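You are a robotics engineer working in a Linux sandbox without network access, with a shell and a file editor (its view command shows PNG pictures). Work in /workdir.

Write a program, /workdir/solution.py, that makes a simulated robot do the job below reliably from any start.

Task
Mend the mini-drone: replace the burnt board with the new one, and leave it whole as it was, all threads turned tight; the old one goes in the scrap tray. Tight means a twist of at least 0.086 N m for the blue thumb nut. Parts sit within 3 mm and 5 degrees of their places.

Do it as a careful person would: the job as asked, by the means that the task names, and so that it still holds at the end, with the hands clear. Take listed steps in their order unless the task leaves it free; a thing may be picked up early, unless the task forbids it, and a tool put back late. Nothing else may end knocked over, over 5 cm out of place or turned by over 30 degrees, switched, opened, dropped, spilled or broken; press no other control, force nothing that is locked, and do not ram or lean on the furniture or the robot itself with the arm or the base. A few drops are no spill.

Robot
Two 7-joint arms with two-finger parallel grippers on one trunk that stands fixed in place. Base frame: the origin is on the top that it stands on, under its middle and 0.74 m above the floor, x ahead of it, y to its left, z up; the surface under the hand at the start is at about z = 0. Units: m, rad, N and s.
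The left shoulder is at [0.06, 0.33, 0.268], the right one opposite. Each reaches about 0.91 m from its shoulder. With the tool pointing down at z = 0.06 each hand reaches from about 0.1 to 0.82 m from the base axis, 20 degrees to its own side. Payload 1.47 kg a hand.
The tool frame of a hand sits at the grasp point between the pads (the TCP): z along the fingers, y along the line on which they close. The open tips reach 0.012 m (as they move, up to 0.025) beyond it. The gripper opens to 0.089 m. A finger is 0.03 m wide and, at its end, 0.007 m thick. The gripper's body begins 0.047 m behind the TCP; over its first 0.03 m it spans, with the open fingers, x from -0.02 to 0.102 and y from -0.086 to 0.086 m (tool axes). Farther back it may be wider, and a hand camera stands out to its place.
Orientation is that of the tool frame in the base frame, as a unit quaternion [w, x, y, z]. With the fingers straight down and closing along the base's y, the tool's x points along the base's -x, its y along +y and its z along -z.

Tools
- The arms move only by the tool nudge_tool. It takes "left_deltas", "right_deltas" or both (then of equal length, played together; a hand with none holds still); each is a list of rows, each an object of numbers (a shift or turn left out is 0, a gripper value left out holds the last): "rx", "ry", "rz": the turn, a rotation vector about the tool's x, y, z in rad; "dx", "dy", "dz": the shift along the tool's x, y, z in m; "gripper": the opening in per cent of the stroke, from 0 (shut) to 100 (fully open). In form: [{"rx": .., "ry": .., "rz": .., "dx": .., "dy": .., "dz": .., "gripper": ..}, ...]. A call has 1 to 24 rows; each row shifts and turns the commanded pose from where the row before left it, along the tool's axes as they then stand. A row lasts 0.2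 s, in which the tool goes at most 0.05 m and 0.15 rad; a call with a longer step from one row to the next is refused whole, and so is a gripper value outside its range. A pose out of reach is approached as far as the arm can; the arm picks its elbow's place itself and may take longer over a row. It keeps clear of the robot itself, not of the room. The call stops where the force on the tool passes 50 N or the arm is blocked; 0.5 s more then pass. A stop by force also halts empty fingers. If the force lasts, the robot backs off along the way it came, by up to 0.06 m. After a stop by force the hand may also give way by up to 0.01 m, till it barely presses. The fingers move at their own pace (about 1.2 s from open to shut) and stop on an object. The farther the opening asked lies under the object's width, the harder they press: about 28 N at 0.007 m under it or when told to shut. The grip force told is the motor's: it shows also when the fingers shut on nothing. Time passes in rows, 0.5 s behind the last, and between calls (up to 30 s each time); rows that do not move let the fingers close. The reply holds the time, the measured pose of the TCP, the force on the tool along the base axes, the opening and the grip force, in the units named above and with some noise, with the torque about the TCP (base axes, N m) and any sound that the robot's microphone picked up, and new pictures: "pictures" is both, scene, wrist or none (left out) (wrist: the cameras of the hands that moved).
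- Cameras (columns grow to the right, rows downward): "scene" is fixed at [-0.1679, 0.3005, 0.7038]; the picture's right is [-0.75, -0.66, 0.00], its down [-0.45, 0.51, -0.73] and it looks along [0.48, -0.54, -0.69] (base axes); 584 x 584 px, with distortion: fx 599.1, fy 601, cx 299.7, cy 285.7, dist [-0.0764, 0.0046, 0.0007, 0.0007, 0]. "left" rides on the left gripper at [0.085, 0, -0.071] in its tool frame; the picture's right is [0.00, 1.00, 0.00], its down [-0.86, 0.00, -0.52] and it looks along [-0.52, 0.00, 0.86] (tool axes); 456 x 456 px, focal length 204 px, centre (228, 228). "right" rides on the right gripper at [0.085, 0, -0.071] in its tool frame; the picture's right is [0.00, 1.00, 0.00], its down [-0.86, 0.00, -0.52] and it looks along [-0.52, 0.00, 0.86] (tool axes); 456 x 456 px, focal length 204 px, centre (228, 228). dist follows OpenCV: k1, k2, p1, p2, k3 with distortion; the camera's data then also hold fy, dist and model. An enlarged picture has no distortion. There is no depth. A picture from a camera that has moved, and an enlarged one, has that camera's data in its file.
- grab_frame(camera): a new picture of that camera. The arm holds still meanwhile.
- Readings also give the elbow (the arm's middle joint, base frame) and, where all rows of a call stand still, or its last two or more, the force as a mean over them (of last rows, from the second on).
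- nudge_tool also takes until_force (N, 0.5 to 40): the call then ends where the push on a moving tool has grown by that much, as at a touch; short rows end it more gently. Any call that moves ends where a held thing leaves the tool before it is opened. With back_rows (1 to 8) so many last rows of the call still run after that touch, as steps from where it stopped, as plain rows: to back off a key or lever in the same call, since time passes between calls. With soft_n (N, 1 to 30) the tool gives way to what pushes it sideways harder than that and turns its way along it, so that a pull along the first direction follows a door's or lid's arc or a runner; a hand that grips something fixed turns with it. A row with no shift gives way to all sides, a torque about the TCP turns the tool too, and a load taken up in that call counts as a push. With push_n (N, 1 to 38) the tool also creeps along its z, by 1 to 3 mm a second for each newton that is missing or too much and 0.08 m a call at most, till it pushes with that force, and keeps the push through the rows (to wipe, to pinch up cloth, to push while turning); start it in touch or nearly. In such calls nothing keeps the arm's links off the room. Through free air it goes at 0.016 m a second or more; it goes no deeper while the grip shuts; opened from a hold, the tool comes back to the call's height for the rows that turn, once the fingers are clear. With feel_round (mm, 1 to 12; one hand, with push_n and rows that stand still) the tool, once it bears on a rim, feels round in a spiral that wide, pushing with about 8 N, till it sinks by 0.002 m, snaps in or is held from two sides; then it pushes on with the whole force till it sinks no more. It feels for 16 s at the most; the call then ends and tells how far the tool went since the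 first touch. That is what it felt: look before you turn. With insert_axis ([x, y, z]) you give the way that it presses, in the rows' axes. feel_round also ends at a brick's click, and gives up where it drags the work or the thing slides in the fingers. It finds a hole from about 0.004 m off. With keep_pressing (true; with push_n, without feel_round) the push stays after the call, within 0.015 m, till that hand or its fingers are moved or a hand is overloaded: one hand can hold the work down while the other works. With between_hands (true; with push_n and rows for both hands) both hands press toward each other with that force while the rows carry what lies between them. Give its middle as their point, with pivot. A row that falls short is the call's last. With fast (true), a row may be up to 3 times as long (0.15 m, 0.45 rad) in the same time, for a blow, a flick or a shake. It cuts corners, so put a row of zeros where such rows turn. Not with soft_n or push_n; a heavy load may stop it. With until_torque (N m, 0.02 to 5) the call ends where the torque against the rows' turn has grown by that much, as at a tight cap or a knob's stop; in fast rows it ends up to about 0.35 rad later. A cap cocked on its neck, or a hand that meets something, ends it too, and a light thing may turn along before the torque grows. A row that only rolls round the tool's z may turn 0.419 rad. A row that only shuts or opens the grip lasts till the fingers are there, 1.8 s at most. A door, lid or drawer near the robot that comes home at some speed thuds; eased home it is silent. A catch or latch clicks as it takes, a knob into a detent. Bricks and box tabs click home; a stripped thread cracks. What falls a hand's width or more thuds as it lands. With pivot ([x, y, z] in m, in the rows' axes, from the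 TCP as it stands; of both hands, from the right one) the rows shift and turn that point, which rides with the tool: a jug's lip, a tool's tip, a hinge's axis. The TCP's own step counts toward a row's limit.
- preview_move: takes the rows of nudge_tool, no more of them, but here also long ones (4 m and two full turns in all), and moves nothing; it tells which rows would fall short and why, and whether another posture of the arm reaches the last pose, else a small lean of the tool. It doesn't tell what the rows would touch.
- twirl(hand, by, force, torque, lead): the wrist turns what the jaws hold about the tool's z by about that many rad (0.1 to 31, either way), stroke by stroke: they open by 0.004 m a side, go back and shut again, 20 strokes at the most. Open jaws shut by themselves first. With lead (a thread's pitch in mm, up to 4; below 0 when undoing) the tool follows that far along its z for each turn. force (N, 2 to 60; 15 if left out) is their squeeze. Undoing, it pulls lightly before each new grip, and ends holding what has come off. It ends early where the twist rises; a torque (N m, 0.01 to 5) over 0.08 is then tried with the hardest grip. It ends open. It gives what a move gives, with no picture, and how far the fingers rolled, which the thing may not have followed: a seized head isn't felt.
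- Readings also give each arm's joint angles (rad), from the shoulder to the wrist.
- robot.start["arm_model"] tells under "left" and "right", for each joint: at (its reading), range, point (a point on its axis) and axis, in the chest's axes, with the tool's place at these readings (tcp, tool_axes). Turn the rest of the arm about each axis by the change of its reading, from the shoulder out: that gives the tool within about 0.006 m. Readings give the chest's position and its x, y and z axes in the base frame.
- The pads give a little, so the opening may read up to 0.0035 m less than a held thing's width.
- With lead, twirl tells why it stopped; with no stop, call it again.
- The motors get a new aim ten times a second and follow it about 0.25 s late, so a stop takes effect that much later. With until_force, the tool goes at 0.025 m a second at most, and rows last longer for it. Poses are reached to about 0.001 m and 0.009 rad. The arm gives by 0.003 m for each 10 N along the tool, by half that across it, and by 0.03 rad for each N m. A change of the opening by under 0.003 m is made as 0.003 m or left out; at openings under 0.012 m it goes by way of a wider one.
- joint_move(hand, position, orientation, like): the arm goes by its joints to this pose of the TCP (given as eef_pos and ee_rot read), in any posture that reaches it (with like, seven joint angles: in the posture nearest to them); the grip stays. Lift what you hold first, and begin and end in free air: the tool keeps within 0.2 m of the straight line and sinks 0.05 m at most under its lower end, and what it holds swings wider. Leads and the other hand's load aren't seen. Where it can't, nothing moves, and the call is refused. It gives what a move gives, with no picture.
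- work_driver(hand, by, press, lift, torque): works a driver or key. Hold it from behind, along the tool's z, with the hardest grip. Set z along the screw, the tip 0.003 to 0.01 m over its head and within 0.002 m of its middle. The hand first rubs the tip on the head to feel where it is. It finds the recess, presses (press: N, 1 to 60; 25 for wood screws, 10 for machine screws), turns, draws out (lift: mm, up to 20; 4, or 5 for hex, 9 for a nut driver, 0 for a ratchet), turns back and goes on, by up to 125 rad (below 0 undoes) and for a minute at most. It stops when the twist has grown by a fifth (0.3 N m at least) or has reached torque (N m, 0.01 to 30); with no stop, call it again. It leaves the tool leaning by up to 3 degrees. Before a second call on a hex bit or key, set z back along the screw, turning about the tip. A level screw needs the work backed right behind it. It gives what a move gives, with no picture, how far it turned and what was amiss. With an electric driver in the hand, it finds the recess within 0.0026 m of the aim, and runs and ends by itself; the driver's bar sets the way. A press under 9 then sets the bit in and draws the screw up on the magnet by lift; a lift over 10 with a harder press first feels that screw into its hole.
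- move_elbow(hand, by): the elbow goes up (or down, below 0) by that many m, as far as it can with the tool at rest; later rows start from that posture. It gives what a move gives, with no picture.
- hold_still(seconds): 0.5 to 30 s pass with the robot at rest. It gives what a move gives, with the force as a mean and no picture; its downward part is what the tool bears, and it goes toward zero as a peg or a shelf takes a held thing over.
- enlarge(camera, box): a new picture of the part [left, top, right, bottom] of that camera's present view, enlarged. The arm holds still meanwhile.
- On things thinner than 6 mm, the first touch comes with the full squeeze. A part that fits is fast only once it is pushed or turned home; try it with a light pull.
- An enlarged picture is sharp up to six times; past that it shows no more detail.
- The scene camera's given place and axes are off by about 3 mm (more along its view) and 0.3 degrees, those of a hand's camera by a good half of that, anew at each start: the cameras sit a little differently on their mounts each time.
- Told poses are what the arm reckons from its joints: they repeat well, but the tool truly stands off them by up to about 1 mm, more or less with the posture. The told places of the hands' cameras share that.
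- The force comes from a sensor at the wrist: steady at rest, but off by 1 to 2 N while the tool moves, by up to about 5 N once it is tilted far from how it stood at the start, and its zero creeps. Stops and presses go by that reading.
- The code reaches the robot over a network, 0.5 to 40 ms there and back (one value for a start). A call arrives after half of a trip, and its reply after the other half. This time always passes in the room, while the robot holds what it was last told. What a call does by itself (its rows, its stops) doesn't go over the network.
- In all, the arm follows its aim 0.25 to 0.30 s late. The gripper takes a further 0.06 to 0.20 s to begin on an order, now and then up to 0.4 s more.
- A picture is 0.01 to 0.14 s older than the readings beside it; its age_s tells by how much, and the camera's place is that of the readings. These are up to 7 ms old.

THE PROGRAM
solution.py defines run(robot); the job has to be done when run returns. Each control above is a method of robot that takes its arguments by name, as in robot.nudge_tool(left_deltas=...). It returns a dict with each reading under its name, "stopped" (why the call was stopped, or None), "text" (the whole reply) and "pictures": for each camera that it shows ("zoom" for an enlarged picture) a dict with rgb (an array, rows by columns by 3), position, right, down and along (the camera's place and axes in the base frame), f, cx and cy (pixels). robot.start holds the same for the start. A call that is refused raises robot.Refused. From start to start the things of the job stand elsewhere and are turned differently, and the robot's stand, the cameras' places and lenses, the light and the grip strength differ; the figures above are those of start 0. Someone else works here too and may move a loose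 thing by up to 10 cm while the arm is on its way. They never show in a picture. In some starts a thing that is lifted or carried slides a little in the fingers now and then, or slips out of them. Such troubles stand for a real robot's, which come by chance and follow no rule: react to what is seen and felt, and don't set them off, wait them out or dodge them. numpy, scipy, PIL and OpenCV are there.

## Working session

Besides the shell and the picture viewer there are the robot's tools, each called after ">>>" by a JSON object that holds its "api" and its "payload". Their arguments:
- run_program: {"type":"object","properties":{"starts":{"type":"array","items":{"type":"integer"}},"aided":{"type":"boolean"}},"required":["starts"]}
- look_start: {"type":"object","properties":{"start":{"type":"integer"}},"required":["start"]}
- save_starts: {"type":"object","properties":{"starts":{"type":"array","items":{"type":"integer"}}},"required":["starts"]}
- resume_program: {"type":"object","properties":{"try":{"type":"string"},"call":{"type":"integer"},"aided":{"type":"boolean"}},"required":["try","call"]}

Start 0 reads:
t: 0.0
left_eef_pos: [0.4627, -0.0097, 0.3131]
left_ee_rot: [0.0, 0.0, 1.0, 0.0]
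left_ft_force: [0.0, 0.0, 0.0]
left_ft_torque: [0.0, 0.0, 0.0]
left_grip_width: 0.0887
left_grasp_force: 0.1
left_joint angles: [0.534, 0.168, 0.185, 1.595, -0.031, 1.381, -2.419]
left_elbow: [0.141, 0.271, 0.548]
right_eef_pos: [0.3123, -0.341, 0.2608]
right_ee_rot: [0.0, 0.0, 1.0, 0.0]
right_ft_force: [0.0, 0.0, 0.0]
right_ft_torque: [0.0, 0.0, 0.0]
right_grip_width: 0.0887
right_grasp_force: 0.0
right_joint angles: [-1.07, -1.119, 0.667, 2.553, 0.59, 1.6, 2.421]
right_elbow: [-0.029, -0.0991, 0.4331]
chest position: [-0.0, 0.0, 0.2679]
chest axes: [[1.0, 0.0004, 0.0], [-0.0004, 1.0, 0.0], [0.0, 0.0, 1.0]]
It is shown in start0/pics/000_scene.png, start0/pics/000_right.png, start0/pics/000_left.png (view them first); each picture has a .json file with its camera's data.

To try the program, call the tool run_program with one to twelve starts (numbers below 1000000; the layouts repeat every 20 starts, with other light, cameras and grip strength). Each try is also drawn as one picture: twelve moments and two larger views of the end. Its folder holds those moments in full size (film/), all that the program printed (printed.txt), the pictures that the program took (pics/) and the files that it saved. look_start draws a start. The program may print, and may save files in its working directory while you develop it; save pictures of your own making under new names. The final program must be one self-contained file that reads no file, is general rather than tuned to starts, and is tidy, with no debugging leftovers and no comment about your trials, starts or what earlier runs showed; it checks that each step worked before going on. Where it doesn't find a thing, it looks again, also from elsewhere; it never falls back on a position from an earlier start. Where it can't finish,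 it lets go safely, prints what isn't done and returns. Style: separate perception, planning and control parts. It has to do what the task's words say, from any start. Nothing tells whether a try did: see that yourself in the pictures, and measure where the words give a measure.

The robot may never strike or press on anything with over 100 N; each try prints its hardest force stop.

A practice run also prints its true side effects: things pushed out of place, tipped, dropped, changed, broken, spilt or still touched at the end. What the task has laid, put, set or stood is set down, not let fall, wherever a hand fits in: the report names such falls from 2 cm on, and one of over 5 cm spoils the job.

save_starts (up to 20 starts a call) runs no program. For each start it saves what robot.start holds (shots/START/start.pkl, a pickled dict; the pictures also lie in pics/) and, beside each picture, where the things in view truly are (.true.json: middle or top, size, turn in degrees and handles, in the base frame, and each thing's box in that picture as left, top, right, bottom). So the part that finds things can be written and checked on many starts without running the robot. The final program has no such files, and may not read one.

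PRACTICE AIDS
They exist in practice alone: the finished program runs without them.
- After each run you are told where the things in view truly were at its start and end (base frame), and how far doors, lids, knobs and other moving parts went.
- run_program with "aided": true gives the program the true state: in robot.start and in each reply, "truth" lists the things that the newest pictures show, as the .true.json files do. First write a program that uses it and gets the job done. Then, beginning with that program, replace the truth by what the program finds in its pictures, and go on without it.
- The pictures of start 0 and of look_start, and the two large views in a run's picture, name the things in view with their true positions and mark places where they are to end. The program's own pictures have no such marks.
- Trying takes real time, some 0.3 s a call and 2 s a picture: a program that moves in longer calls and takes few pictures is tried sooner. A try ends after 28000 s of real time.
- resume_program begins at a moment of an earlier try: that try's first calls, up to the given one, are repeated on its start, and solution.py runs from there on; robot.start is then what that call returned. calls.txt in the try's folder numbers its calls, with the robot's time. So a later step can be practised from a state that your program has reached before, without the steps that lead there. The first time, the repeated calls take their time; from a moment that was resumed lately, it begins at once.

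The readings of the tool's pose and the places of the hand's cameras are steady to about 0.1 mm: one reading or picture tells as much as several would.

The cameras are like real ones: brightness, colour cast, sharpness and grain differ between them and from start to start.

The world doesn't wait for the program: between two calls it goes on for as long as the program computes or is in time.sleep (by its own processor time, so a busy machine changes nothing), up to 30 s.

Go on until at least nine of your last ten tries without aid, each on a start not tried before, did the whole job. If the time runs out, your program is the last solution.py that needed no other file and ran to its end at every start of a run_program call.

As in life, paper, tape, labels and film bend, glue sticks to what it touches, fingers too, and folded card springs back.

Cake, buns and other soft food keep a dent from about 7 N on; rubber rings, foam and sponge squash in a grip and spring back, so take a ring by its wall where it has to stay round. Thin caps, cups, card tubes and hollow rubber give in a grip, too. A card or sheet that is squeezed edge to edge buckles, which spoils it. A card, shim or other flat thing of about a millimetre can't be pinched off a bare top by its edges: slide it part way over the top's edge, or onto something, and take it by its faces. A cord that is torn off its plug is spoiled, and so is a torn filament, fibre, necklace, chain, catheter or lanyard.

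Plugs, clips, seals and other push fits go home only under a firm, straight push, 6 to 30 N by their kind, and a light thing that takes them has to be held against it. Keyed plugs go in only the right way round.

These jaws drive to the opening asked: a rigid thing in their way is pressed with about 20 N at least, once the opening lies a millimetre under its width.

```bash
cd /workdir; ls -laR . | head -50; cat start0/pics/*.json; nproc; free -g; python3 -V
```

```text
.:
total 16
drwxr-xr-x  4 agent agent 4096 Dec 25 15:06 .
drwxr-xr-x 22 root  root  4096 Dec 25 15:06 ..
drwxr-xr-x  2 agent agent 4096 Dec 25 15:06 pics
drwxr-xr-x  3 agent agent 4096 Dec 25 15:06 start0

./pics:
total 8
drwxr-xr-x 2 agent agent 4096 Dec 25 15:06 .
drwxr-xr-x 4 agent agent 4096 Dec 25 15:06 ..

./start0:
total 12
drwxr-xr-x 3 agent agent 4096 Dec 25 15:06 .
drwxr-xr-x 4 agent agent 4096 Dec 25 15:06 ..
drwxr-xr-x 2 agent agent 4096 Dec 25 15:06 pics

./start0/pics:
total 1188
drwxr-xr-x 2 agent agent   4096 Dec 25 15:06 .
drwxr-xr-x 3 agent agent   4096 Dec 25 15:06 ..
-rw-r--r-- 1 agent agent    192 Jan  1  1970 000_left.json
-rw-r--r-- 1 agent agent 332223 Jan  1  1970 000_left.png
-rw-r--r-- 1 agent agent    195 Jan  1  1970 000_right.json
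-rw-r--r-- 1 agent agent 308848 Jan  1  1970 000_right.png
-rw-r--r-- 1 agent agent    275 Jan  1  1970 000_scene.json
-rw-r--r-- 1 agent agent 545001 Jan  1  1970 000_scene.png
{"position": [0.3776, -0.0094, 0.3835], "right": [0.0008, 1.0, 0.0008], "down": [0.856, -0.001, 0.5169], "along": [0.5169, 0.0003, -0.856], "f": 203.5, "cx": 228.0, "cy": 228.0, "age_s": 0.12}{"position": [0.2264, -0.3413, 0.3302], "right": [0.0004, 1.0, 0.0013], "down": [0.8562, -0.001, 0.5166], "along": [0.5166, 0.0009, -0.8562], "f": 203.5, "cx": 228.0, "cy": 228.0, "age_s": 0.118}{"position": [-0.1679, 0.3005, 0.7038], "right": [-0.749, -0.6626, 0.0], "down": [-0.4549, 0.5143, -0.727], "along": [0.4817, -0.5445, -0.6866], "f": 599.1, "cx": 299.7, "cy": 285.7, "fy": 601.0, "dist": [-0.0764, 0.0046, 0.0007, 0.0007, 0], "model": "radial", "age_s": 0.12}2
               total        used        free      shared  buff/cache   available
Mem:               3           0           3           0           0           3
Swap:              0           0           0
Python 3.13.15
```

View /workdir/start0/pics/000_scene.png

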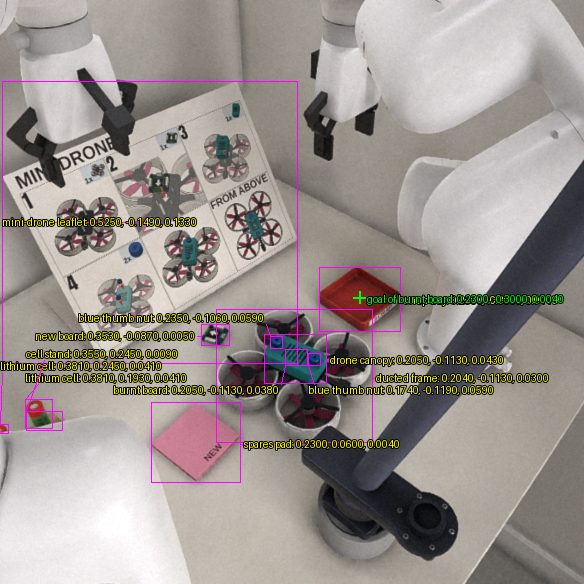

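View /workdir/start0/pics/000_right.png

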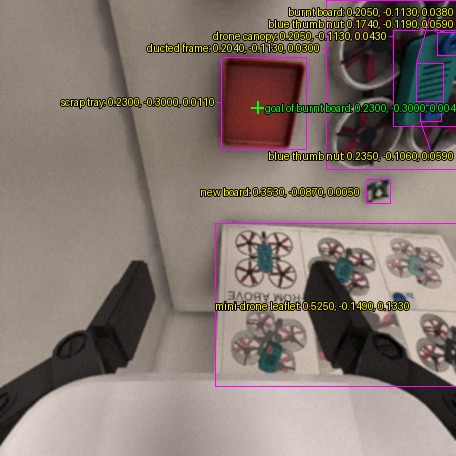

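View /workdir/start0/pics/000_left.png

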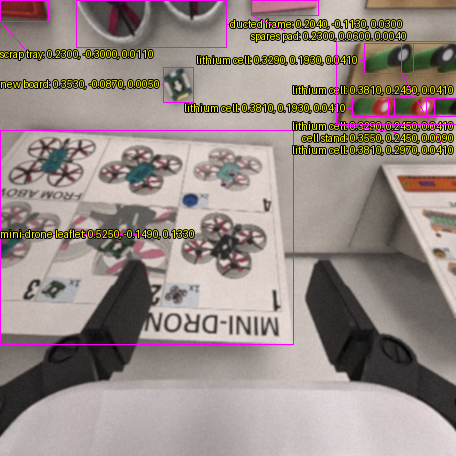

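>>> {"api": "save_starts", "payload": {"starts": [0,1,2,3,4,5,6,7,8,9,10,11,12,13,14,15,16,17,18,19]}}

```text
shots/0: start.pkl, pics/000_scene.true.json, pics/000_right.true.json, pics/000_left.true.json
shots/1: start.pkl, pics/000_scene.true.json, pics/000_right.true.json, pics/000_left.true.json
shots/2: start.pkl, pics/000_scene.true.json, pics/000_right.true.json, pics/000_left.true.json
shots/3: start.pkl, pics/000_scene.true.json, pics/000_right.true.json, pics/000_left.true.json
shots/4: start.pkl, pics/000_scene.true.json, pics/000_right.true.json, pics/000_left.true.json
shots/5: start.pkl, pics/000_scene.true.json, pics/000_right.true.json, pics/000_left.true.json
shots/6: start.pkl, pics/000_scene.true.json, pics/000_right.true.json, pics/000_left.true.json
shots/7: start.pkl, pics/000_scene.true.json, pics/000_right.true.json, pics/000_left.true.json
shots/8: start.pkl, pics/000_scene.true.json, pics/000_right.true.json, pics/000_left.true.json
shots/9: start.pkl, pics/000_scene.true.json, pics/000_right.true.json, pics/000_left.true.json
shots/10: start.pkl, pics/000_scene.true.json, pics/000_right.true.json, pics/000_left.true.json
shots/11: start.pkl, pics/000_scene.true.json, pics/000_right.true.json, pics/000_left.true.json
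shots/12: start.pkl, pics/000_scene.true.json, pics/000_right.true.json, pics/000_left.true.json
shots/13: start.pkl, pics/000_scene.true.json, pics/000_right.true.json, pics/000_left.true.json
shots/14: start.pkl, pics/000_scene.true.json, pics/000_right.true.json, pics/000_left.true.json
shots/15: start.pkl, pics/000_scene.true.json, pics/000_right.true.json, pics/000_left.true.json
shots/16: start.pkl, pics/000_scene.true.json, pics/000_right.true.json, pics/000_left.true.json
shots/17: start.pkl, pics/000_scene.true.json, pics/000_right.true.json, pics/000_left.true.json
shots/18: start.pkl, pics/000_scene.true.json, pics/000_right.true.json, pics/000_left.true.json
shots/19: start.pkl, pics/000_scene.true.json, pics/000_right.true.json, pics/000_left.true.json
```

```bash
cd /workdir; ls -R shots/0; cat shots/0/pics/000_scene.true.json; python3 -c "
import pickle
d=pickle.load(open('shots/0/start.pkl','rb'))
for k,v in d.items():
    if k=='pictures':
        for c,p in v.items(): print(c,{kk:(vv if kk!='rgb' else vv.shape) for kk,vv in p.items()})
    else: print(k,repr(v))
"; pip list 2>/dev/null
```

```text
shots/0:
pics
start.pkl

shots/0/pics:
000_left.json
000_left.png
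000_left.true.json
000_right.json
000_right.png
000_right.true.json
000_scene.json
000_scene.png
000_scene.true.json
{"time_s": 0.0, "things": [{"name": "ducted frame", "centre": [0.204, -0.113, 0.03], "size": [0.19, 0.19, 0.06], "yaw": -78.0, "tilt": 0, "foot_top_z": [0.0, 0.061], "box": [216, 309, 372, 442]}, {"name": "new board", "centre": [0.353, -0.087, 0.005], "size": [0.034, 0.034, 0.009], "yaw": 112.0, "tilt": 0, "foot_top_z": [0.0, 0.009], "box": [201, 324, 229, 345]}, {"name": "drone canopy", "centre": [0.205, -0.113, 0.043], "size": [0.045, 0.084, 0.02], "yaw": -78.0, "tilt": 0, "foot_top_z": [0.033, 0.053], "box": [264, 334, 326, 383]}, {"name": "blue thumb nut", "centre": [0.174, -0.119, 0.059], "size": [0.016, 0.016, 0.012], "yaw": -78.0, "tilt": 0, "foot_top_z": [0.053, 0.065], "box": [308, 353, 320, 365]}, {"name": "blue thumb nut", "centre": [0.235, -0.106, 0.059], "size": [0.016, 0.016, 0.012], "yaw": -78.0, "tilt": 0, "foot_top_z": [0.053, 0.065], "box": [270, 336, 282, 348]}, {"name": "burnt board", "centre": [0.205, -0.113, 0.038], "size": [0.034, 0.034, 0.009], "yaw": -78.0, "tilt": 0, "foot_top_z": [0.033, 0.042], "box": [285, 349, 307, 365]}, {"name": "scrap tray", "top": [0.23, -0.3, 0.004], "size": [0.094, 0.094], "yaw": -93.0}, {"name": "scrap tray", "centre": [0.23, -0.3, 0.011], "size": [0.1, 0.1, 0.022], "yaw": -93.0, "tilt": 0, "foot_top_z": [0.0, 0.022], "box": [319, 267, 400, 331]}, {"name": "mini-drone leaflet", "centre": [0.525, -0.149, 0.133], "size": [0.42, 0.193, 0.265], "yaw": -94.0, "tilt": 0, "foot_top_z": [0.0, 0.265], "box": [2, 81, 297, 363]}, {"name": "lithium cell", "centre": [0.381, 0.193, 0.041], "size": [0.021, 0.021, 0.07], "yaw": -90.0, "tilt": 0, "foot_top_z": [0.006, 0.077], "box": [25, 399, 52, 428]}, {"name": "lithium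 cell", "centre": [0.329, 0.193, 0.041], "size": [0.021, 0.021, 0.07], "yaw": -90.0, "tilt": 180, "foot_top_z": [0.006, 0.077]}, {"name": "lithium cell", "centre": [0.381, 0.245, 0.041], "size": [0.021, 0.021, 0.07], "yaw": -90.0, "tilt": 0, "foot_top_z": [0.006, 0.077], "box": [-4, 424, 8, 433]}, {"name": "spares pad", "centre": [0.23, 0.06, 0.004], "size": [0.085, 0.085, 0.008], "yaw": -86.0, "tilt": 0, "foot_top_z": [0.0, 0.008], "box": [151, 402, 240, 482]}, {"name": "lithium cell", "centre": [0.329, 0.245, 0.041], "size": [0.021, 0.021, 0.07], "yaw": -90.0, "tilt": 180, "foot_top_z": [0.006, 0.077]}, {"name": "cell stand", "centre": [0.355, 0.245, 0.009], "size": [0.15, 0.1, 0.018], "yaw": -90.0, "tilt": 0, "foot_top_z": [0.0, 0.018], "box": [26, 411, 62, 430]}, {"name": "lithium cell", "centre": [0.381, 0.297, 0.041], "size": [0.021, 0.021, 0.07], "yaw": -90.0, "tilt": 180, "foot_top_z": [0.006, 0.077]}]}stopped None
text 't: 0.0\nleft_eef_pos: [0.4627, -0.0097, 0.3131]\nleft_ee_rot: [0.0, 0.0, 1.0, 0.0]\nleft_ft_force: [0.0, 0.0, 0.0]\nleft_ft_torque: [0.0, 0.0, 0.0]\nleft_grip_width: 0.0887\nleft_grasp_force: 0.1\nleft_joint angles: [0.534, 0.168, 0.185, 1.595, -0.031, 1.381, -2.419]\nleft_elbow: [0.141, 0.271, 0.548]\nright_eef_pos: [0.3123, -0.341, 0.2608]\nright_ee_rot: [0.0, 0.0, 1.0, 0.0]\nright_ft_force: [0.0, 0.0, 0.0]\nright_ft_torque: [0.0, 0.0, 0.0]\nright_grip_width: 0.0887\nright_grasp_force: 0.0\nright_joint angles: [-1.07, -1.119, 0.667, 2.553, 0.59, 1.6, 2.421]\nright_elbow: [-0.029, -0.0991, 0.4331]\nchest position: [-0.0, 0.0, 0.2679]\nchest axes: [[1.0, 0.0004, 0.0], [-0.0004, 1.0, 0.0], [0.0, 0.0, 1.0]]'
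t 0.0
left_eef_pos [0.4627, -0.0097, 0.3131]
left_ee_rot [0.0, 0.0, 1.0, 0.0]
left_ft_force [0.0, 0.0, 0.0]
left_ft_torque [0.0, 0.0, 0.0]
left_grip_width 0.0887
left_grasp_force 0.1
left_joint angles [0.534, 0.168, 0.185, 1.595, -0.031, 1.381, -2.419]
left_elbow [0.141, 0.271, 0.548]
right_eef_pos [0.3123, -0.341, 0.2608]
right_ee_rot [0.0, 0.0, 1.0, 0.0]
right_ft_force [0.0, 0.0, 0.0]
right_ft_torque [0.0, 0.0, 0.0]
right_grip_width 0.0887
right_grasp_force 0.0
right_joint angles [-1.07, -1.119, 0.667, 2.553, 0.59, 1.6, 2.421]
right_elbow [-0.029, -0.0991, 0.4331]
chest position [-0.0, 0.0, 0.2679]
chest axes [[1.0, 0.0004, 0.0], [-0.0004, 1.0, 0.0], [0.0, 0.0, 1.0]]
scene {'position': array([-0.1679,  0.3005,  0.7038]), 'right': array([-0.749 , -0.6626,  0.    ]), 'down': array([-0.4549,  0.5143, -0.727 ]), 'along': array([ 0.4817, -0.5445, -0.6866]), 'f': 599.1, 'cx': 299.7, 'cy': 285.7, 'fy': 601.0, 'dist': array([-0.0764,  0.0046,  0.0007,  0.0007,  0.    ]), 'model': 'radial', 'age_s': 0.12, 'rgb': (584, 584, 3)}
right {'position': array([ 0.2264, -0.3413,  0.3302]), 'right': array([4.0e-04, 1.0e+00, 1.3e-03]), 'down': array([ 0.8562, -0.001 ,  0.5166]), 'along': array([ 0.5166,  0.0009, -0.8562]), 'f': 203.5, 'cx': 228.0, 'cy': 228.0, 'age_s': 0.118, 'rgb': (456, 456, 3)}
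left {'position': array([ 0.3776, -0.0094,  0.3835]), 'right': array([8.e-04, 1.e+00, 8.e-04]), 'down': array([ 0.856 , -0.001 ,  0.5169]), 'along': array([ 5.169e-01,  3.000e-04, -8.560e-01]), 'f': 203.5, 'cx': 228.0, 'cy': 228.0, 'age_s': 0.12, 'rgb': (456, 456, 3)}
arm_model {'left': {'at': [0.53459, 0.16738, 0.185, 1.59558, -0.03124, 1.38143, -2.4185], 'range': [[-3.05433, 3.05433], [-2.02458, 2.05949], [-3.05433, 3.05433], [-0.05236, 3.15905], [-3.05433, 3.05433], [-1.65806, 3.10669], [-3.05433, 3.05433]], 'point': [[0.06, 0.33, 0.0], [0.06, 0.33, 0.0], [0.102, 0.3051, 0.2889], [0.1409, 0.2709, 0.2803], [0.4056, 0.0405, 0.2919], [0.4056, 0.0405, 0.2919], [0.4626, -0.0098, 0.1949]], 'axis': [[0.0, 0.0, -1.0], [0.5095, 0.8605, 0.0], [-0.1434, 0.0849, -0.986], [0.6569, 0.7533, -0.0307], [-0.7364, 0.6498, 0.1883], [0.6617, 0.7498, -0.0001], [0.0, 0.0, 1.0]], 'slides': [False, False, False, False, False, False, False], 'tcp': [0.4626, -0.0098, 0.0451], 'tool_axes': [[-1.0, -0.0002, 0.0], [-0.0002, 1.0, 0.0], [0.0, 0.0, -1.0]]}, 'right': {'at': [-1.07058, -1.11823, 0.66654, 2.55254, 0.59044, 1.60047, 2.4213], 'range': [[-3.05433, 3.05433], [-2.02458, 2.05949], [-3.05433, 3.05433], [-0.05236, 3.15905], [-3.05433, 3.05433], [-1.65806, 3.10669], [-3.05433, 3.05433]], 'point': [[0.06, -0.33, 0.0], [0.06, -0.33, 0.0], [-0.0664, -0.0988, 0.1282], [-0.0292, -0.099, 0.1653], [0.2552, -0.2911, 0.2396], [0.2552, -0.2911, 0.2396], [0.3123, -0.3411, 0.1426]], 'axis': [[0.0, 0.0, 1.0], [0.8775, 0.4796, 0.0], [-0.4313, 0.7891, 0.4373], [0.56, 0.6142, -0.5561], [0.7516, -0.659, 0.0291], [0.6592, 0.752, 0.0005], [-0.0002, 0.0008, -1.0]], 'slides': [False, False, False, False, False, False, False], 'tcp': [0.3123, -0.341, -0.0072], 'tool_axes': [[-1.0, -0.0005, 0.0002], [-0.0005, 1.0, 0.0008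], [-0.0002, 0.0008, -1.0]]}}
```

```bash
cd /workdir; python3 -c "
import json,pickle,glob
for s in range(20):
    seen={}
    for c in ['scene','left','right']:
        for t in json.load(open(f'shots/{s}/pics/000_{c}.true.json'))['things']:
            if 'centre' in t: seen[(t['name'],tuple(t['centre']))]=t
    d=pickle.load(open(f'shots/{s}/start.pkl','rb'))
    print('== ',s,d['left_eef_pos'],d['right_eef_pos'],d['left_ee_rot'],d['right_ee_rot'],d['chest position'],d['pictures']['scene']['position'],d['pictures']['scene']['along'],d['pictures']['scene']['f'])
    for k,t in sorted(seen.items()):
        print('   ',t['name'],t['centre'],t['size'],t['yaw'],t['tilt'])
" > layouts.txt; wc layouts.txt; head -150 layouts.txt
```

```text
  316  3561 23949 layouts.txt
==  0 [0.4627, -0.0097, 0.3131] [0.3123, -0.341, 0.2608] [0.0, 0.0, 1.0, 0.0] [0.0, 0.0, 1.0, 0.0] [-0.0, 0.0, 0.2679] [-0.1679  0.3005  0.7038] [ 0.4817 -0.5445 -0.6866] 599.1
    blue thumb nut [0.174, -0.119, 0.059] [0.016, 0.016, 0.012] -78.0 0
    blue thumb nut [0.235, -0.106, 0.059] [0.016, 0.016, 0.012] -78.0 0
    burnt board [0.205, -0.113, 0.038] [0.034, 0.034, 0.009] -78.0 0
    cell stand [0.355, 0.245, 0.009] [0.15, 0.1, 0.018] -90.0 0
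    drone canopy [0.205, -0.113, 0.043] [0.045, 0.084, 0.02] -78.0 0
    ducted frame [0.204, -0.113, 0.03] [0.19, 0.19, 0.06] -78.0 0
    lithium cell [0.329, 0.193, 0.041] [0.021, 0.021, 0.07] -90.0 180
    lithium cell [0.329, 0.245, 0.041] [0.021, 0.021, 0.07] -90.0 180
    lithium cell [0.381, 0.193, 0.041] [0.021, 0.021, 0.07] -90.0 0
    lithium cell [0.381, 0.245, 0.041] [0.021, 0.021, 0.07] -90.0 0
    lithium cell [0.381, 0.297, 0.041] [0.021, 0.021, 0.07] -90.0 180
    mini-drone leaflet [0.525, -0.149, 0.133] [0.42, 0.193, 0.265] -94.0 0
    new board [0.353, -0.087, 0.005] [0.034, 0.034, 0.009] 112.0 0
    scrap tray [0.23, -0.3, 0.011] [0.1, 0.1, 0.022] -93.0 0
    spares pad [0.23, 0.06, 0.004] [0.085, 0.085, 0.008] -86.0 0
==  1 [0.3845, -0.0744, 0.3534] [0.325, -0.3943, 0.358] [0.0, -0.001, 1.0, 0.0] [0.0, -0.001, 1.0, 0.0] [0.0, -0.0001, 0.2679] [ 0.0159 -0.0737  0.9555] [ 0.2662 -0.0365 -0.9632] 714.3
    blue thumb nut [0.154, -0.177, 0.059] [0.016, 0.016, 0.012] -92.0 0
    blue thumb nut [0.216, -0.18, 0.059] [0.016, 0.016, 0.012] -92.0 0
    burnt board [0.185, -0.179, 0.038] [0.034, 0.034, 0.009] -92.0 0
    cell stand [0.355, 0.195, 0.009] [0.15, 0.1, 0.018] -90.0 0
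    drone canopy [0.185, -0.179, 0.043] [0.045, 0.084, 0.02] -92.0 0
    ducted frame [0.184, -0.179, 0.03] [0.19, 0.19, 0.06] -92.0 0
    lithium cell [0.329, 0.143, 0.041] [0.021, 0.021, 0.07] -90.0 180
    lithium cell [0.329, 0.195, 0.041] [0.021, 0.021, 0.07] -90.0 180
    lithium cell [0.381, 0.143, 0.041] [0.021, 0.021, 0.07] -90.0 0
    lithium cell [0.381, 0.195, 0.041] [0.021, 0.021, 0.07] -90.0 0
    mini-drone leaflet [0.543, -0.163, 0.133] [0.42, 0.193, 0.265] -89.0 0
    new board [0.264, 0.024, 0.01] [0.034, 0.034, 0.009] 142.0 14
    red socket cap [0.243, 0.16, 0.014] [0.022, 0.014, 0.016] -90.0 0
    scrap tray [0.23, -0.35, 0.011] [0.1, 0.1, 0.022] -93.0 0
    spares pad [0.312, -0.004, 0.004] [0.085, 0.085, 0.008] -108.0 0
==  2 [0.4613, 0.0385, 0.2527] [0.3381, -0.3862, 0.3581] [0.0, -0.001, 1.0, 0.0] [0.0, -0.001, 1.0, 0.001] [0.0, 0.0, 0.2681] [-0.1214  0.2603  0.8054] [ 0.5422 -0.4572 -0.705 ] 735.2
    blue thumb nut [0.322, -0.109, 0.059] [0.016, 0.016, 0.012] -82.0 0
    blue thumb nut [0.384, -0.1, 0.059] [0.016, 0.016, 0.012] -82.0 0
    burnt board [0.353, -0.105, 0.038] [0.034, 0.034, 0.009] -82.0 0
    cell stand [0.355, 0.245, 0.009] [0.15, 0.1, 0.018] -90.0 0
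    drone canopy [0.353, -0.105, 0.043] [0.045, 0.084, 0.02] -82.0 0
    ducted frame [0.352, -0.105, 0.03] [0.19, 0.19, 0.06] -82.0 0
    lithium cell [0.329, 0.193, 0.041] [0.021, 0.021, 0.07] -90.0 180
    lithium cell [0.329, 0.245, 0.041] [0.021, 0.021, 0.07] -90.0 180
    lithium cell [0.329, 0.297, 0.041] [0.021, 0.021, 0.07] -90.0 0
    lithium cell [0.381, 0.193, 0.041] [0.021, 0.021, 0.07] -90.0 0
    lithium cell [0.381, 0.245, 0.041] [0.021, 0.021, 0.07] -90.0 0
    lithium cell [0.381, 0.297, 0.041] [0.021, 0.021, 0.07] -90.0 180
    mini-drone leaflet [0.569, -0.115, 0.133] [0.42, 0.193, 0.265] -90.0 0
    new board [0.176, -0.166, 0.005] [0.034, 0.034, 0.009] 26.0 0
    spares pad [0.23, 0.06, 0.004] [0.085, 0.085, 0.008] -86.0 0
==  3 [0.4616, -0.023, 0.2563] [0.2802, -0.3686, 0.2604] [-0.001, 0.0, 1.0, 0.0] [0.0, -0.001, 1.0, 0.0] [-0.0, -0.0001, 0.2679] [-0.2056  0.3657  0.7188] [ 0.5411 -0.5302 -0.6528] 735.2
    blue thumb nut [0.207, -0.117, 0.059] [0.016, 0.016, 0.012] -91.0 0
    blue thumb nut [0.269, -0.118, 0.059] [0.016, 0.016, 0.012] -91.0 0
    burnt board [0.238, -0.117, 0.038] [0.034, 0.034, 0.009] -91.0 0
    cell stand [0.355, 0.245, 0.009] [0.15, 0.1, 0.018] -90.0 0
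    drone canopy [0.238, -0.117, 0.043] [0.045, 0.084, 0.02] -91.0 0
    ducted frame [0.237, -0.117, 0.03] [0.19, 0.19, 0.06] -91.0 0
    lithium cell [0.329, 0.193, 0.041] [0.021, 0.021, 0.07] -90.0 180
    lithium cell [0.329, 0.245, 0.041] [0.021, 0.021, 0.07] -90.0 180
    lithium cell [0.381, 0.193, 0.041] [0.021, 0.021, 0.07] -90.0 0
    lithium cell [0.381, 0.245, 0.041] [0.021, 0.021, 0.07] -90.0 0
    mini-drone leaflet [0.509, -0.219, 0.133] [0.42, 0.193, 0.265] -77.0 0
    scrap tray [0.23, -0.3, 0.011] [0.1, 0.1, 0.022] -93.0 0
    spares pad [0.217, 0.087, 0.004] [0.085, 0.085, 0.008] -102.0 0
==  4 [0.3842, -0.0762, 0.3114] [0.3797, -0.4255, 0.3326] [0.0, -0.001, 1.0, 0.0] [0.0, 0.0, 1.0, 0.0] [0.0, -0.0, 0.268] [-0.3944  0.446   0.4468] [ 0.5947 -0.7209 -0.3559] 708.1
    blue thumb nut [0.158, -0.147, 0.059] [0.016, 0.016, 0.012] -90.0 0
    blue thumb nut [0.22, -0.147, 0.059] [0.016, 0.016, 0.012] -90.0 0
    burnt board [0.189, -0.147, 0.038] [0.034, 0.034, 0.009] -90.0 0
    cell stand [0.305, 0.195, 0.009] [0.15, 0.1, 0.018] -90.0 0
    drone canopy [0.189, -0.147, 0.043] [0.045, 0.084, 0.02] -90.0 0
    ducted frame [0.188, -0.147, 0.03] [0.19, 0.19, 0.06] -90.0 0
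    lithium cell [0.279, 0.143, 0.041] [0.021, 0.021, 0.07] -90.0 180
    lithium cell [0.279, 0.195, 0.041] [0.021, 0.021, 0.07] -90.0 180
    lithium cell [0.331, 0.143, 0.041] [0.021, 0.021, 0.07] -90.0 0
    lithium cell [0.331, 0.195, 0.041] [0.021, 0.021, 0.07] -90.0 0
    mini-drone leaflet [0.461, -0.208, 0.133] [0.42, 0.193, 0.265] -93.0 0
    new board [0.074, 0.039, 0.011] [0.034, 0.034, 0.009] -17.0 19
    red socket cap [0.193, 0.16, 0.014] [0.022, 0.014, 0.016] -90.0 0
    scrap tray [0.18, -0.35, 0.011] [0.1, 0.1, 0.022] -93.0 0
    spares pad [0.121, 0.048, 0.004] [0.085, 0.085, 0.008] -89.0 0
==  5 [0.462, -0.0305, 0.3127] [0.3533, -0.3831, 0.2647] [0.0, 0.0, 1.0, 0.001] [0.0, 0.0, 1.0, 0.0] [0.0, 0.0001, 0.2678] [-0.1502  0.1535  0.8326] [ 0.4871 -0.3755 -0.7885] 668.1
    blue thumb nut [0.181, -0.158, 0.059] [0.016, 0.016, 0.012] -98.0 0
    blue thumb nut [0.243, -0.166, 0.059] [0.016, 0.016, 0.012] -98.0 0
    burnt board [0.212, -0.162, 0.038] [0.034, 0.034, 0.009] -98.0 0
    cell stand [0.405, 0.195, 0.009] [0.15, 0.1, 0.018] -90.0 0
    drone canopy [0.212, -0.162, 0.043] [0.045, 0.084, 0.02] -98.0 0
    ducted frame [0.211, -0.162, 0.03] [0.19, 0.19, 0.06] -98.0 0
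    lithium cell [0.379, 0.143, 0.041] [0.021, 0.021, 0.07] -90.0 180
    lithium cell [0.379, 0.195, 0.041] [0.021, 0.021, 0.07] -90.0 180
    lithium cell [0.431, 0.143, 0.041] [0.021, 0.021, 0.07] -90.0 0
    lithium cell [0.431, 0.195, 0.041] [0.021, 0.021, 0.07] -90.0 0
    lithium cell [0.431, 0.247, 0.041] [0.021, 0.021, 0.07] -90.0 180
    mini-drone leaflet [0.61, -0.151, 0.133] [0.42, 0.193, 0.265] -89.0 0
    new board [0.458, -0.169, 0.005] [0.034, 0.034, 0.009] -76.0 0
    scrap tray [0.28, -0.35, 0.011] [0.1, 0.1, 0.022] -93.0 0
    spares pad [0.28, 0.01, 0.004] [0.085, 0.085, 0.008] -86.0 0
==  6 [0.4604, -0.0455, 0.2277] [0.2921, -0.359, 0.3085] [0.0, -0.001, 1.0, 0.0] [0.0, 0.0, 1.0, 0.0] [0.0, 0.0, 0.2681] [-0.0544  0.2292  0.8225] [ 0.4395 -0.4066 -0.8009] 735.2
    blue thumb nut [0.206, -0.103, 0.059] [0.016, 0.016, 0.012] -89.0 0
    blue thumb nut [0.268, -0.102, 0.059] [0.016, 0.016, 0.012] -89.0 0
    burnt board [0.237, -0.102, 0.038] [0.034, 0.034, 0.009] -89.0 0
    cell stand [0.355, 0.245, 0.009] [0.15, 0.1, 0.018] -90.0 0
    drone canopy [0.237, -0.102, 0.043] [0.045, 0.084, 0.02] -89.0 0
    ducted frame [0.236, -0.102, 0.03] [0.19, 0.19, 0.06] -89.0 0
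    lithium cell [0.329, 0.193, 0.041] [0.021, 0.021, 0.07] -90.0 180
    lithium cell [0.381, 0.193, 0.041] [0.021, 0.021, 0.07] -90.0 0
    mini-drone leaflet [0.548, -0.091, 0.133] [0.42, 0.193, 0.265] -86.0 0
    new board [0.374, -0.105, 0.005] [0.034, 0.034, 0.009] 124.0 0
    red socket cap [0.243, 0.21, 0.014] [0.022, 0.014, 0.016] -90.0 0
    scrap tray [0.23, -0.3, 0.011] [0.1, 0.1, 0.022] -93.0 0
    small parts board [0.215, 0.245, 0.01] [0.15, 0.11, 0.02] -90.0 0
    spares pad [0.23, 0.06, 0.004] [0.085, 0.085, 0.008] -86.0 0
==  7 [0.4631, 0.0066, 0.313] [0.3524, -0.2999, 0.3302] [-0.001, -0.002, 1.0, 0.0] [0.0, 0.0, 1.0, 0.0] [-0.0001, 0.0001, 0.268] [-0.1647  0.1695  0.795 ] [ 0.5494 -0.3611 -0.7535] 702.5
    blue thumb nut [0.237, -0.107, 0.059] [0.016, 0.016, 0.012] -101.0 0
    blue thumb nut [0.298, -0.119, 0.059] [0.016, 0.016, 0.012] -101.0 0
    burnt board [0.268, -0.113, 0.038] [0.034, 0.034, 0.009] -101.0 0
    cell stand [0.405, 0.245, 0.009] [0.15, 0.1, 0.018] -90.0 0
    drone canopy [0.268, -0.113, 0.043] [0.045, 0.084, 0.02] -101.0 0
    ducted frame [0.267, -0.113, 0.03] [0.19, 0.19, 0.06] -101.0 0
    lithium cell [0.379, 0.193, 0.041] [0.021, 0.021, 0.07] -90.0 180
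    lithium cell [0.379, 0.245, 0.041] [0.021, 0.021, 0.07] -90.0 180
    lithium cell [0.431, 0.193, 0.041] [0.021, 0.021, 0.07] -90.0 0
    lithium cell [0.431, 0.245, 0.041] [0.021, 0.021, 0.07] -90.0 0
    mini-drone leaflet [0.568, -0.152, 0.133] [0.42, 0.193, 0.265] -82.0 0
    new board [0.399, 0.062, 0.005] [0.034, 0.034, 0.009] 116.0 0
    red socket cap [0.293, 0.21, 0.014] [0.022, 0.014, 0.016] -90.0 0
    scrap tray [0.28, -0.3, 0.011] [0.1, 0.1, 0.022] -93.0 0
    spares pad [0.28, 0.06, 0.004] [0.085, 0.085, 0.008] -86.0 0
==  8 [0.4618, -0.0356, 0.2288] [0.3596, -0.3948, 0.3142] [0.0, -0.001, 1.0, 0.0] [-0.001, 0.0, 1.0, -0.001] [-0.0, 0.0, 0.2681] [ 0.0686 -0.0256  1.021 ] [ 0.2273 -0.0648 -0.9717] 720.4
    blue thumb nut [0.258, -0.126, 0.059] [0.016, 0.016, 0.012] -93.0 0
    blue thumb nut [0.32, -0.129, 0.059] [0.016, 0.016, 0.012] -93.0 0
    burnt board [0.289, -0.127, 0.038] [0.034, 0.034, 0.009] -93.0 0
    cell stand [0.355, 0.245, 0.009] [0.15, 0.1, 0.018] -90.0 0
    drone canopy [0.289, -0.127, 0.043] [0.045, 0.084, 0.02] -93.0 0
    ducted frame [0.288, -0.127, 0.03] [0.19, 0.19, 0.06] -93.0 0
    lithium cell [0.329, 0.193, 0.041] [0.021, 0.021, 0.07] -90.0 180
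    lithium cell [0.329, 0.245, 0.041] [0.021, 0.021, 0.07] -90.0 180
    lithium cell [0.381, 0.193, 0.041] [0.021, 0.021, 0.07] -90.0 0
    lithium cell [0.381, 0.245, 0.041] [0.021, 0.021, 0.07] -90.0 0
    lithium cell [0.381, 0.297, 0.041] [0.021, 0.021, 0.07] -90.0 180
    mini-drone leaflet [0.564, -0.056, 0.133] [0.42, 0.193, 0.265] -91.0 0
    new board [0.148, 0.02, 0.013] [0.034, 0.034, 0.009] -42.0 0
    scrap tray [0.23, -0.3, 0.011] [0.1, 0.1, 0.022] -93.0 0
    spares pad [0.167, 0.046, 0.004] [0.085, 0.085, 0.008] -93.0 0
==  9 [0.4579, -0.0662, 0.2281] [0.3908, -0.4326, 0.358] [0.0, 0.0, 1.0, 0.0] [0.0, -0.001, 1.0, 0.0] [0.0, -0.0001, 0.268] [0.0254 0.2626 0.8215] [ 0.2186 -0.5941 -0.7741] 595.9
    blue thumb nut [0.177, -0.167, 0.059] [0.016, 0.016, 0.012] -80.0 0
    blue thumb nut [0.238, -0.157, 0.059] [0.016, 0.016, 0.012] -80.0 0
    burnt board [0.208, -0.162, 0.038] [0.034, 0.034, 0.009] -80.0 0
    cell stand [0.405, 0.195, 0.009] [0.15, 0.1, 0.018] -90.0 0
    drone canopy [0.208, -0.162, 0.043] [0.045, 0.084, 0.02] -80.0 0
    ducted frame [0.207, -0.162, 0.03] [0.19, 0.19, 0.06] -80.0 0
    lithium cell [0.379, 0.143, 0.041] [0.021, 0.021, 0.07] -90.0 180
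    lithium cell [0.379, 0.195, 0.041] [0.021, 0.021, 0.07] -90.0 180
```

```bash
cd /workdir; mkdir -p view; python3 -c "
from PIL import Image
import pickle
for g in range(5):
    im=Image.new('RGB',(584*2,584*2))
    for i in range(4):
        d=pickle.load(open(f'shots/{g*4+i}/start.pkl','rb'))
        im.paste(Image.fromarray(d['pictures']['scene']['rgb']),(584*(i%2),584*(i//2)))
    im.save(f'view/scenes{g}.png')
"
```

```text
(no output)
```

View /workdir/view/scenes0.png

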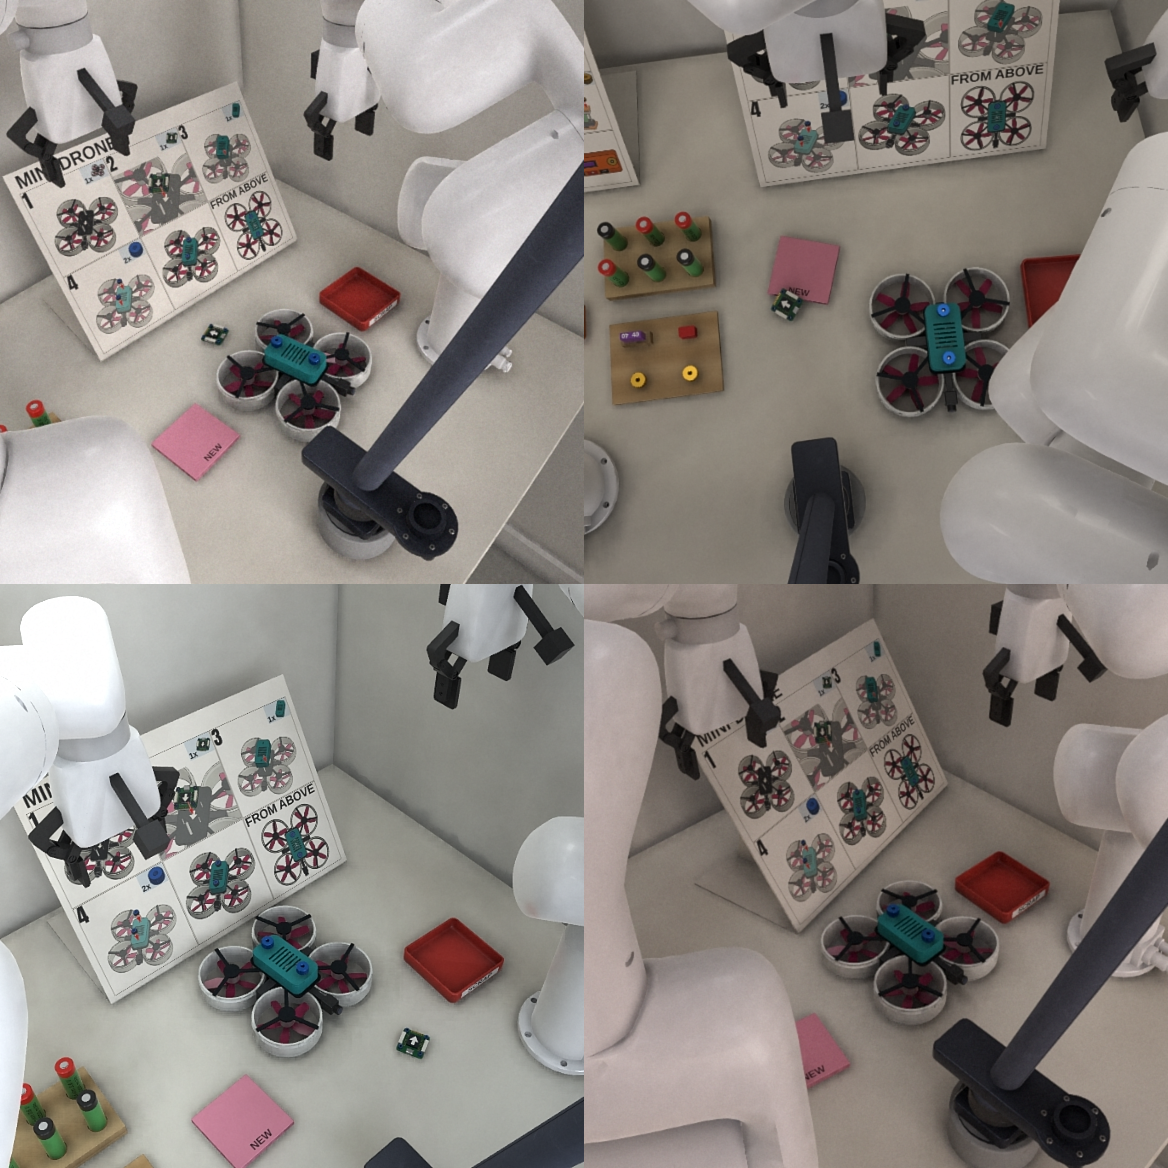

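```bash
cd /workdir; python3 -c "
import json,pickle,glob
names=set()
for s in range(20):
    seen={}
    for c in ['scene','left','right']:
        for t in json.load(open(f'shots/{s}/pics/000_{c}.true.json'))['things']:
            if 'centre' in t: seen[t['name']]=t; names.add((t['name'],tuple(t['size'])))
    d=pickle.load(open(f'shots/{s}/start.pkl','rb'))
    out=[]
    for n in ['ducted frame','new board','spares pad','scrap tray','mini-drone leaflet','cell stand']:
        t=seen.get(n)
        out.append(n[:5]+' '+('-' if t is None else '%.3f,%.3f,%.3f y%d t%d'%(*t['centre'],t['yaw'],t['tilt'])))
    print(s,' | '.join(out))
print(names)
"
```

```text
0 ducte 0.204,-0.113,0.030 y-78 t0 | new b 0.353,-0.087,0.005 y112 t0 | spare 0.230,0.060,0.004 y-86 t0 | scrap 0.230,-0.300,0.011 y-93 t0 | mini- 0.525,-0.149,0.133 y-94 t0 | cell  0.355,0.245,0.009 y-90 t0
1 ducte 0.184,-0.179,0.030 y-92 t0 | new b 0.264,0.024,0.010 y142 t14 | spare 0.312,-0.004,0.004 y-108 t0 | scrap 0.230,-0.350,0.011 y-93 t0 | mini- 0.543,-0.163,0.133 y-89 t0 | cell  0.355,0.195,0.009 y-90 t0
2 ducte 0.352,-0.105,0.030 y-82 t0 | new b 0.176,-0.166,0.005 y26 t0 | spare 0.230,0.060,0.004 y-86 t0 | scrap - | mini- 0.569,-0.115,0.133 y-90 t0 | cell  0.355,0.245,0.009 y-90 t0
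3 ducte 0.237,-0.117,0.030 y-91 t0 | new b - | spare 0.217,0.087,0.004 y-102 t0 | scrap 0.230,-0.300,0.011 y-93 t0 | mini- 0.509,-0.219,0.133 y-77 t0 | cell  0.355,0.245,0.009 y-90 t0
4 ducte 0.188,-0.147,0.030 y-90 t0 | new b 0.074,0.039,0.011 y-17 t19 | spare 0.121,0.048,0.004 y-89 t0 | scrap 0.180,-0.350,0.011 y-93 t0 | mini- 0.461,-0.208,0.133 y-93 t0 | cell  0.305,0.195,0.009 y-90 t0
5 ducte 0.211,-0.162,0.030 y-98 t0 | new b 0.458,-0.169,0.005 y-76 t0 | spare 0.280,0.010,0.004 y-86 t0 | scrap 0.280,-0.350,0.011 y-93 t0 | mini- 0.610,-0.151,0.133 y-89 t0 | cell  0.405,0.195,0.009 y-90 t0
6 ducte 0.236,-0.102,0.030 y-89 t0 | new b 0.374,-0.105,0.005 y124 t0 | spare 0.230,0.060,0.004 y-86 t0 | scrap 0.230,-0.300,0.011 y-93 t0 | mini- 0.548,-0.091,0.133 y-86 t0 | cell  0.355,0.245,0.009 y-90 t0
7 ducte 0.267,-0.113,0.030 y-101 t0 | new b 0.399,0.062,0.005 y116 t0 | spare 0.280,0.060,0.004 y-86 t0 | scrap 0.280,-0.300,0.011 y-93 t0 | mini- 0.568,-0.152,0.133 y-82 t0 | cell  0.405,0.245,0.009 y-90 t0
8 ducte 0.288,-0.127,0.030 y-93 t0 | new b 0.148,0.020,0.013 y-42 t0 | spare 0.167,0.046,0.004 y-93 t0 | scrap 0.230,-0.300,0.011 y-93 t0 | mini- 0.564,-0.056,0.133 y-91 t0 | cell  0.355,0.245,0.009 y-90 t0
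9 ducte 0.207,-0.162,0.030 y-80 t0 | new b 0.249,-0.001,0.011 y-155 t22 | spare 0.290,0.023,0.004 y-68 t0 | scrap 0.280,-0.350,0.011 y-93 t0 | mini- 0.531,-0.173,0.133 y-99 t0 | cell  0.405,0.195,0.009 y-90 t0
10 ducte 0.244,-0.125,0.030 y-84 t0 | new b 0.104,0.060,0.005 y97 t0 | spare 0.230,0.060,0.004 y-86 t0 | scrap 0.230,-0.300,0.011 y-93 t0 | mini- 0.541,-0.186,0.133 y-87 t0 | cell  0.355,0.245,0.009 y-90 t0
11 ducte 0.267,-0.115,0.030 y-98 t0 | new b 0.139,0.111,0.011 y121 t19 | spare - | scrap 0.230,-0.300,0.011 y-93 t0 | mini- 0.550,-0.087,0.133 y-93 t0 | cell  0.355,0.245,0.009 y-90 t0
12 ducte 0.229,-0.120,0.030 y-98 t0 | new b 0.223,0.056,0.013 y-39 t0 | spare 0.185,0.088,0.004 y-93 t0 | scrap 0.230,-0.300,0.011 y-93 t0 | mini- 0.501,-0.173,0.133 y-104 t0 | cell  0.355,0.245,0.009 y-90 t0
13 ducte 0.190,-0.119,0.030 y-78 t0 | new b 0.272,0.136,0.013 y5 t0 | spare 0.264,0.091,0.004 y-71 t0 | scrap 0.230,-0.300,0.011 y-93 t0 | mini- 0.459,-0.155,0.133 y-88 t0 | cell  0.355,0.245,0.009 y-90 t0
14 ducte 0.290,-0.127,0.030 y-90 t0 | new b 0.352,0.073,0.005 y-121 t0 | spare 0.230,0.060,0.004 y-86 t0 | scrap 0.230,-0.300,0.011 y-93 t0 | mini- 0.538,-0.121,0.133 y-82 t0 | cell  0.355,0.245,0.009 y-90 t0
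15 ducte 0.211,-0.156,0.030 y-88 t0 | new b 0.398,-0.119,0.005 y22 t0 | spare 0.280,0.010,0.004 y-86 t0 | scrap 0.280,-0.350,0.011 y-93 t0 | mini- 0.611,-0.158,0.133 y-90 t0 | cell  0.405,0.195,0.009 y-90 t0
16 ducte 0.241,-0.118,0.030 y-86 t0 | new b 0.378,-0.039,0.005 y-99 t0 | spare 0.230,0.060,0.004 y-86 t0 | scrap 0.230,-0.300,0.011 y-93 t0 | mini- 0.527,-0.130,0.133 y-89 t0 | cell  0.355,0.245,0.009 y-90 t0
17 ducte 0.189,-0.127,0.030 y-86 t0 | new b 0.161,0.077,0.005 y-124 t0 | spare 0.280,0.060,0.004 y-86 t0 | scrap 0.280,-0.300,0.011 y-93 t0 | mini- 0.582,-0.128,0.133 y-93 t0 | cell  -
18 ducte 0.281,-0.118,0.030 y-97 t0 | new b 0.133,-0.002,0.005 y-102 t0 | spare 0.230,0.060,0.004 y-86 t0 | scrap 0.230,-0.300,0.011 y-93 t0 | mini- 0.525,-0.055,0.133 y-90 t0 | cell  0.355,0.245,0.009 y-90 t0
19 ducte 0.326,-0.125,0.030 y-92 t0 | new b 0.315,0.030,0.005 y-29 t0 | spare 0.230,0.060,0.004 y-86 t0 | scrap 0.230,-0.300,0.011 y-93 t0 | mini- 0.569,-0.115,0.133 y-90 t0 | cell  0.355,0.245,0.009 y-90 t0
{('new board', (0.034, 0.034, 0.009)), ('blue thumb nut', (0.016, 0.016, 0.012)), ('burnt board', (0.034, 0.034, 0.009)), ('scrap tray', (0.1, 0.1, 0.022)), ('cell stand', (0.15, 0.1, 0.018)), ('small parts board', (0.15, 0.11, 0.02)), ('spares pad', (0.085, 0.085, 0.008)), ('ducted frame', (0.19, 0.19, 0.06)), ('red socket cap', (0.022, 0.014, 0.016)), ('mini-drone leaflet', (0.42, 0.193, 0.265)), ('lithium cell', (0.021, 0.021, 0.07)), ('drone canopy', (0.045, 0.084, 0.02))}
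```

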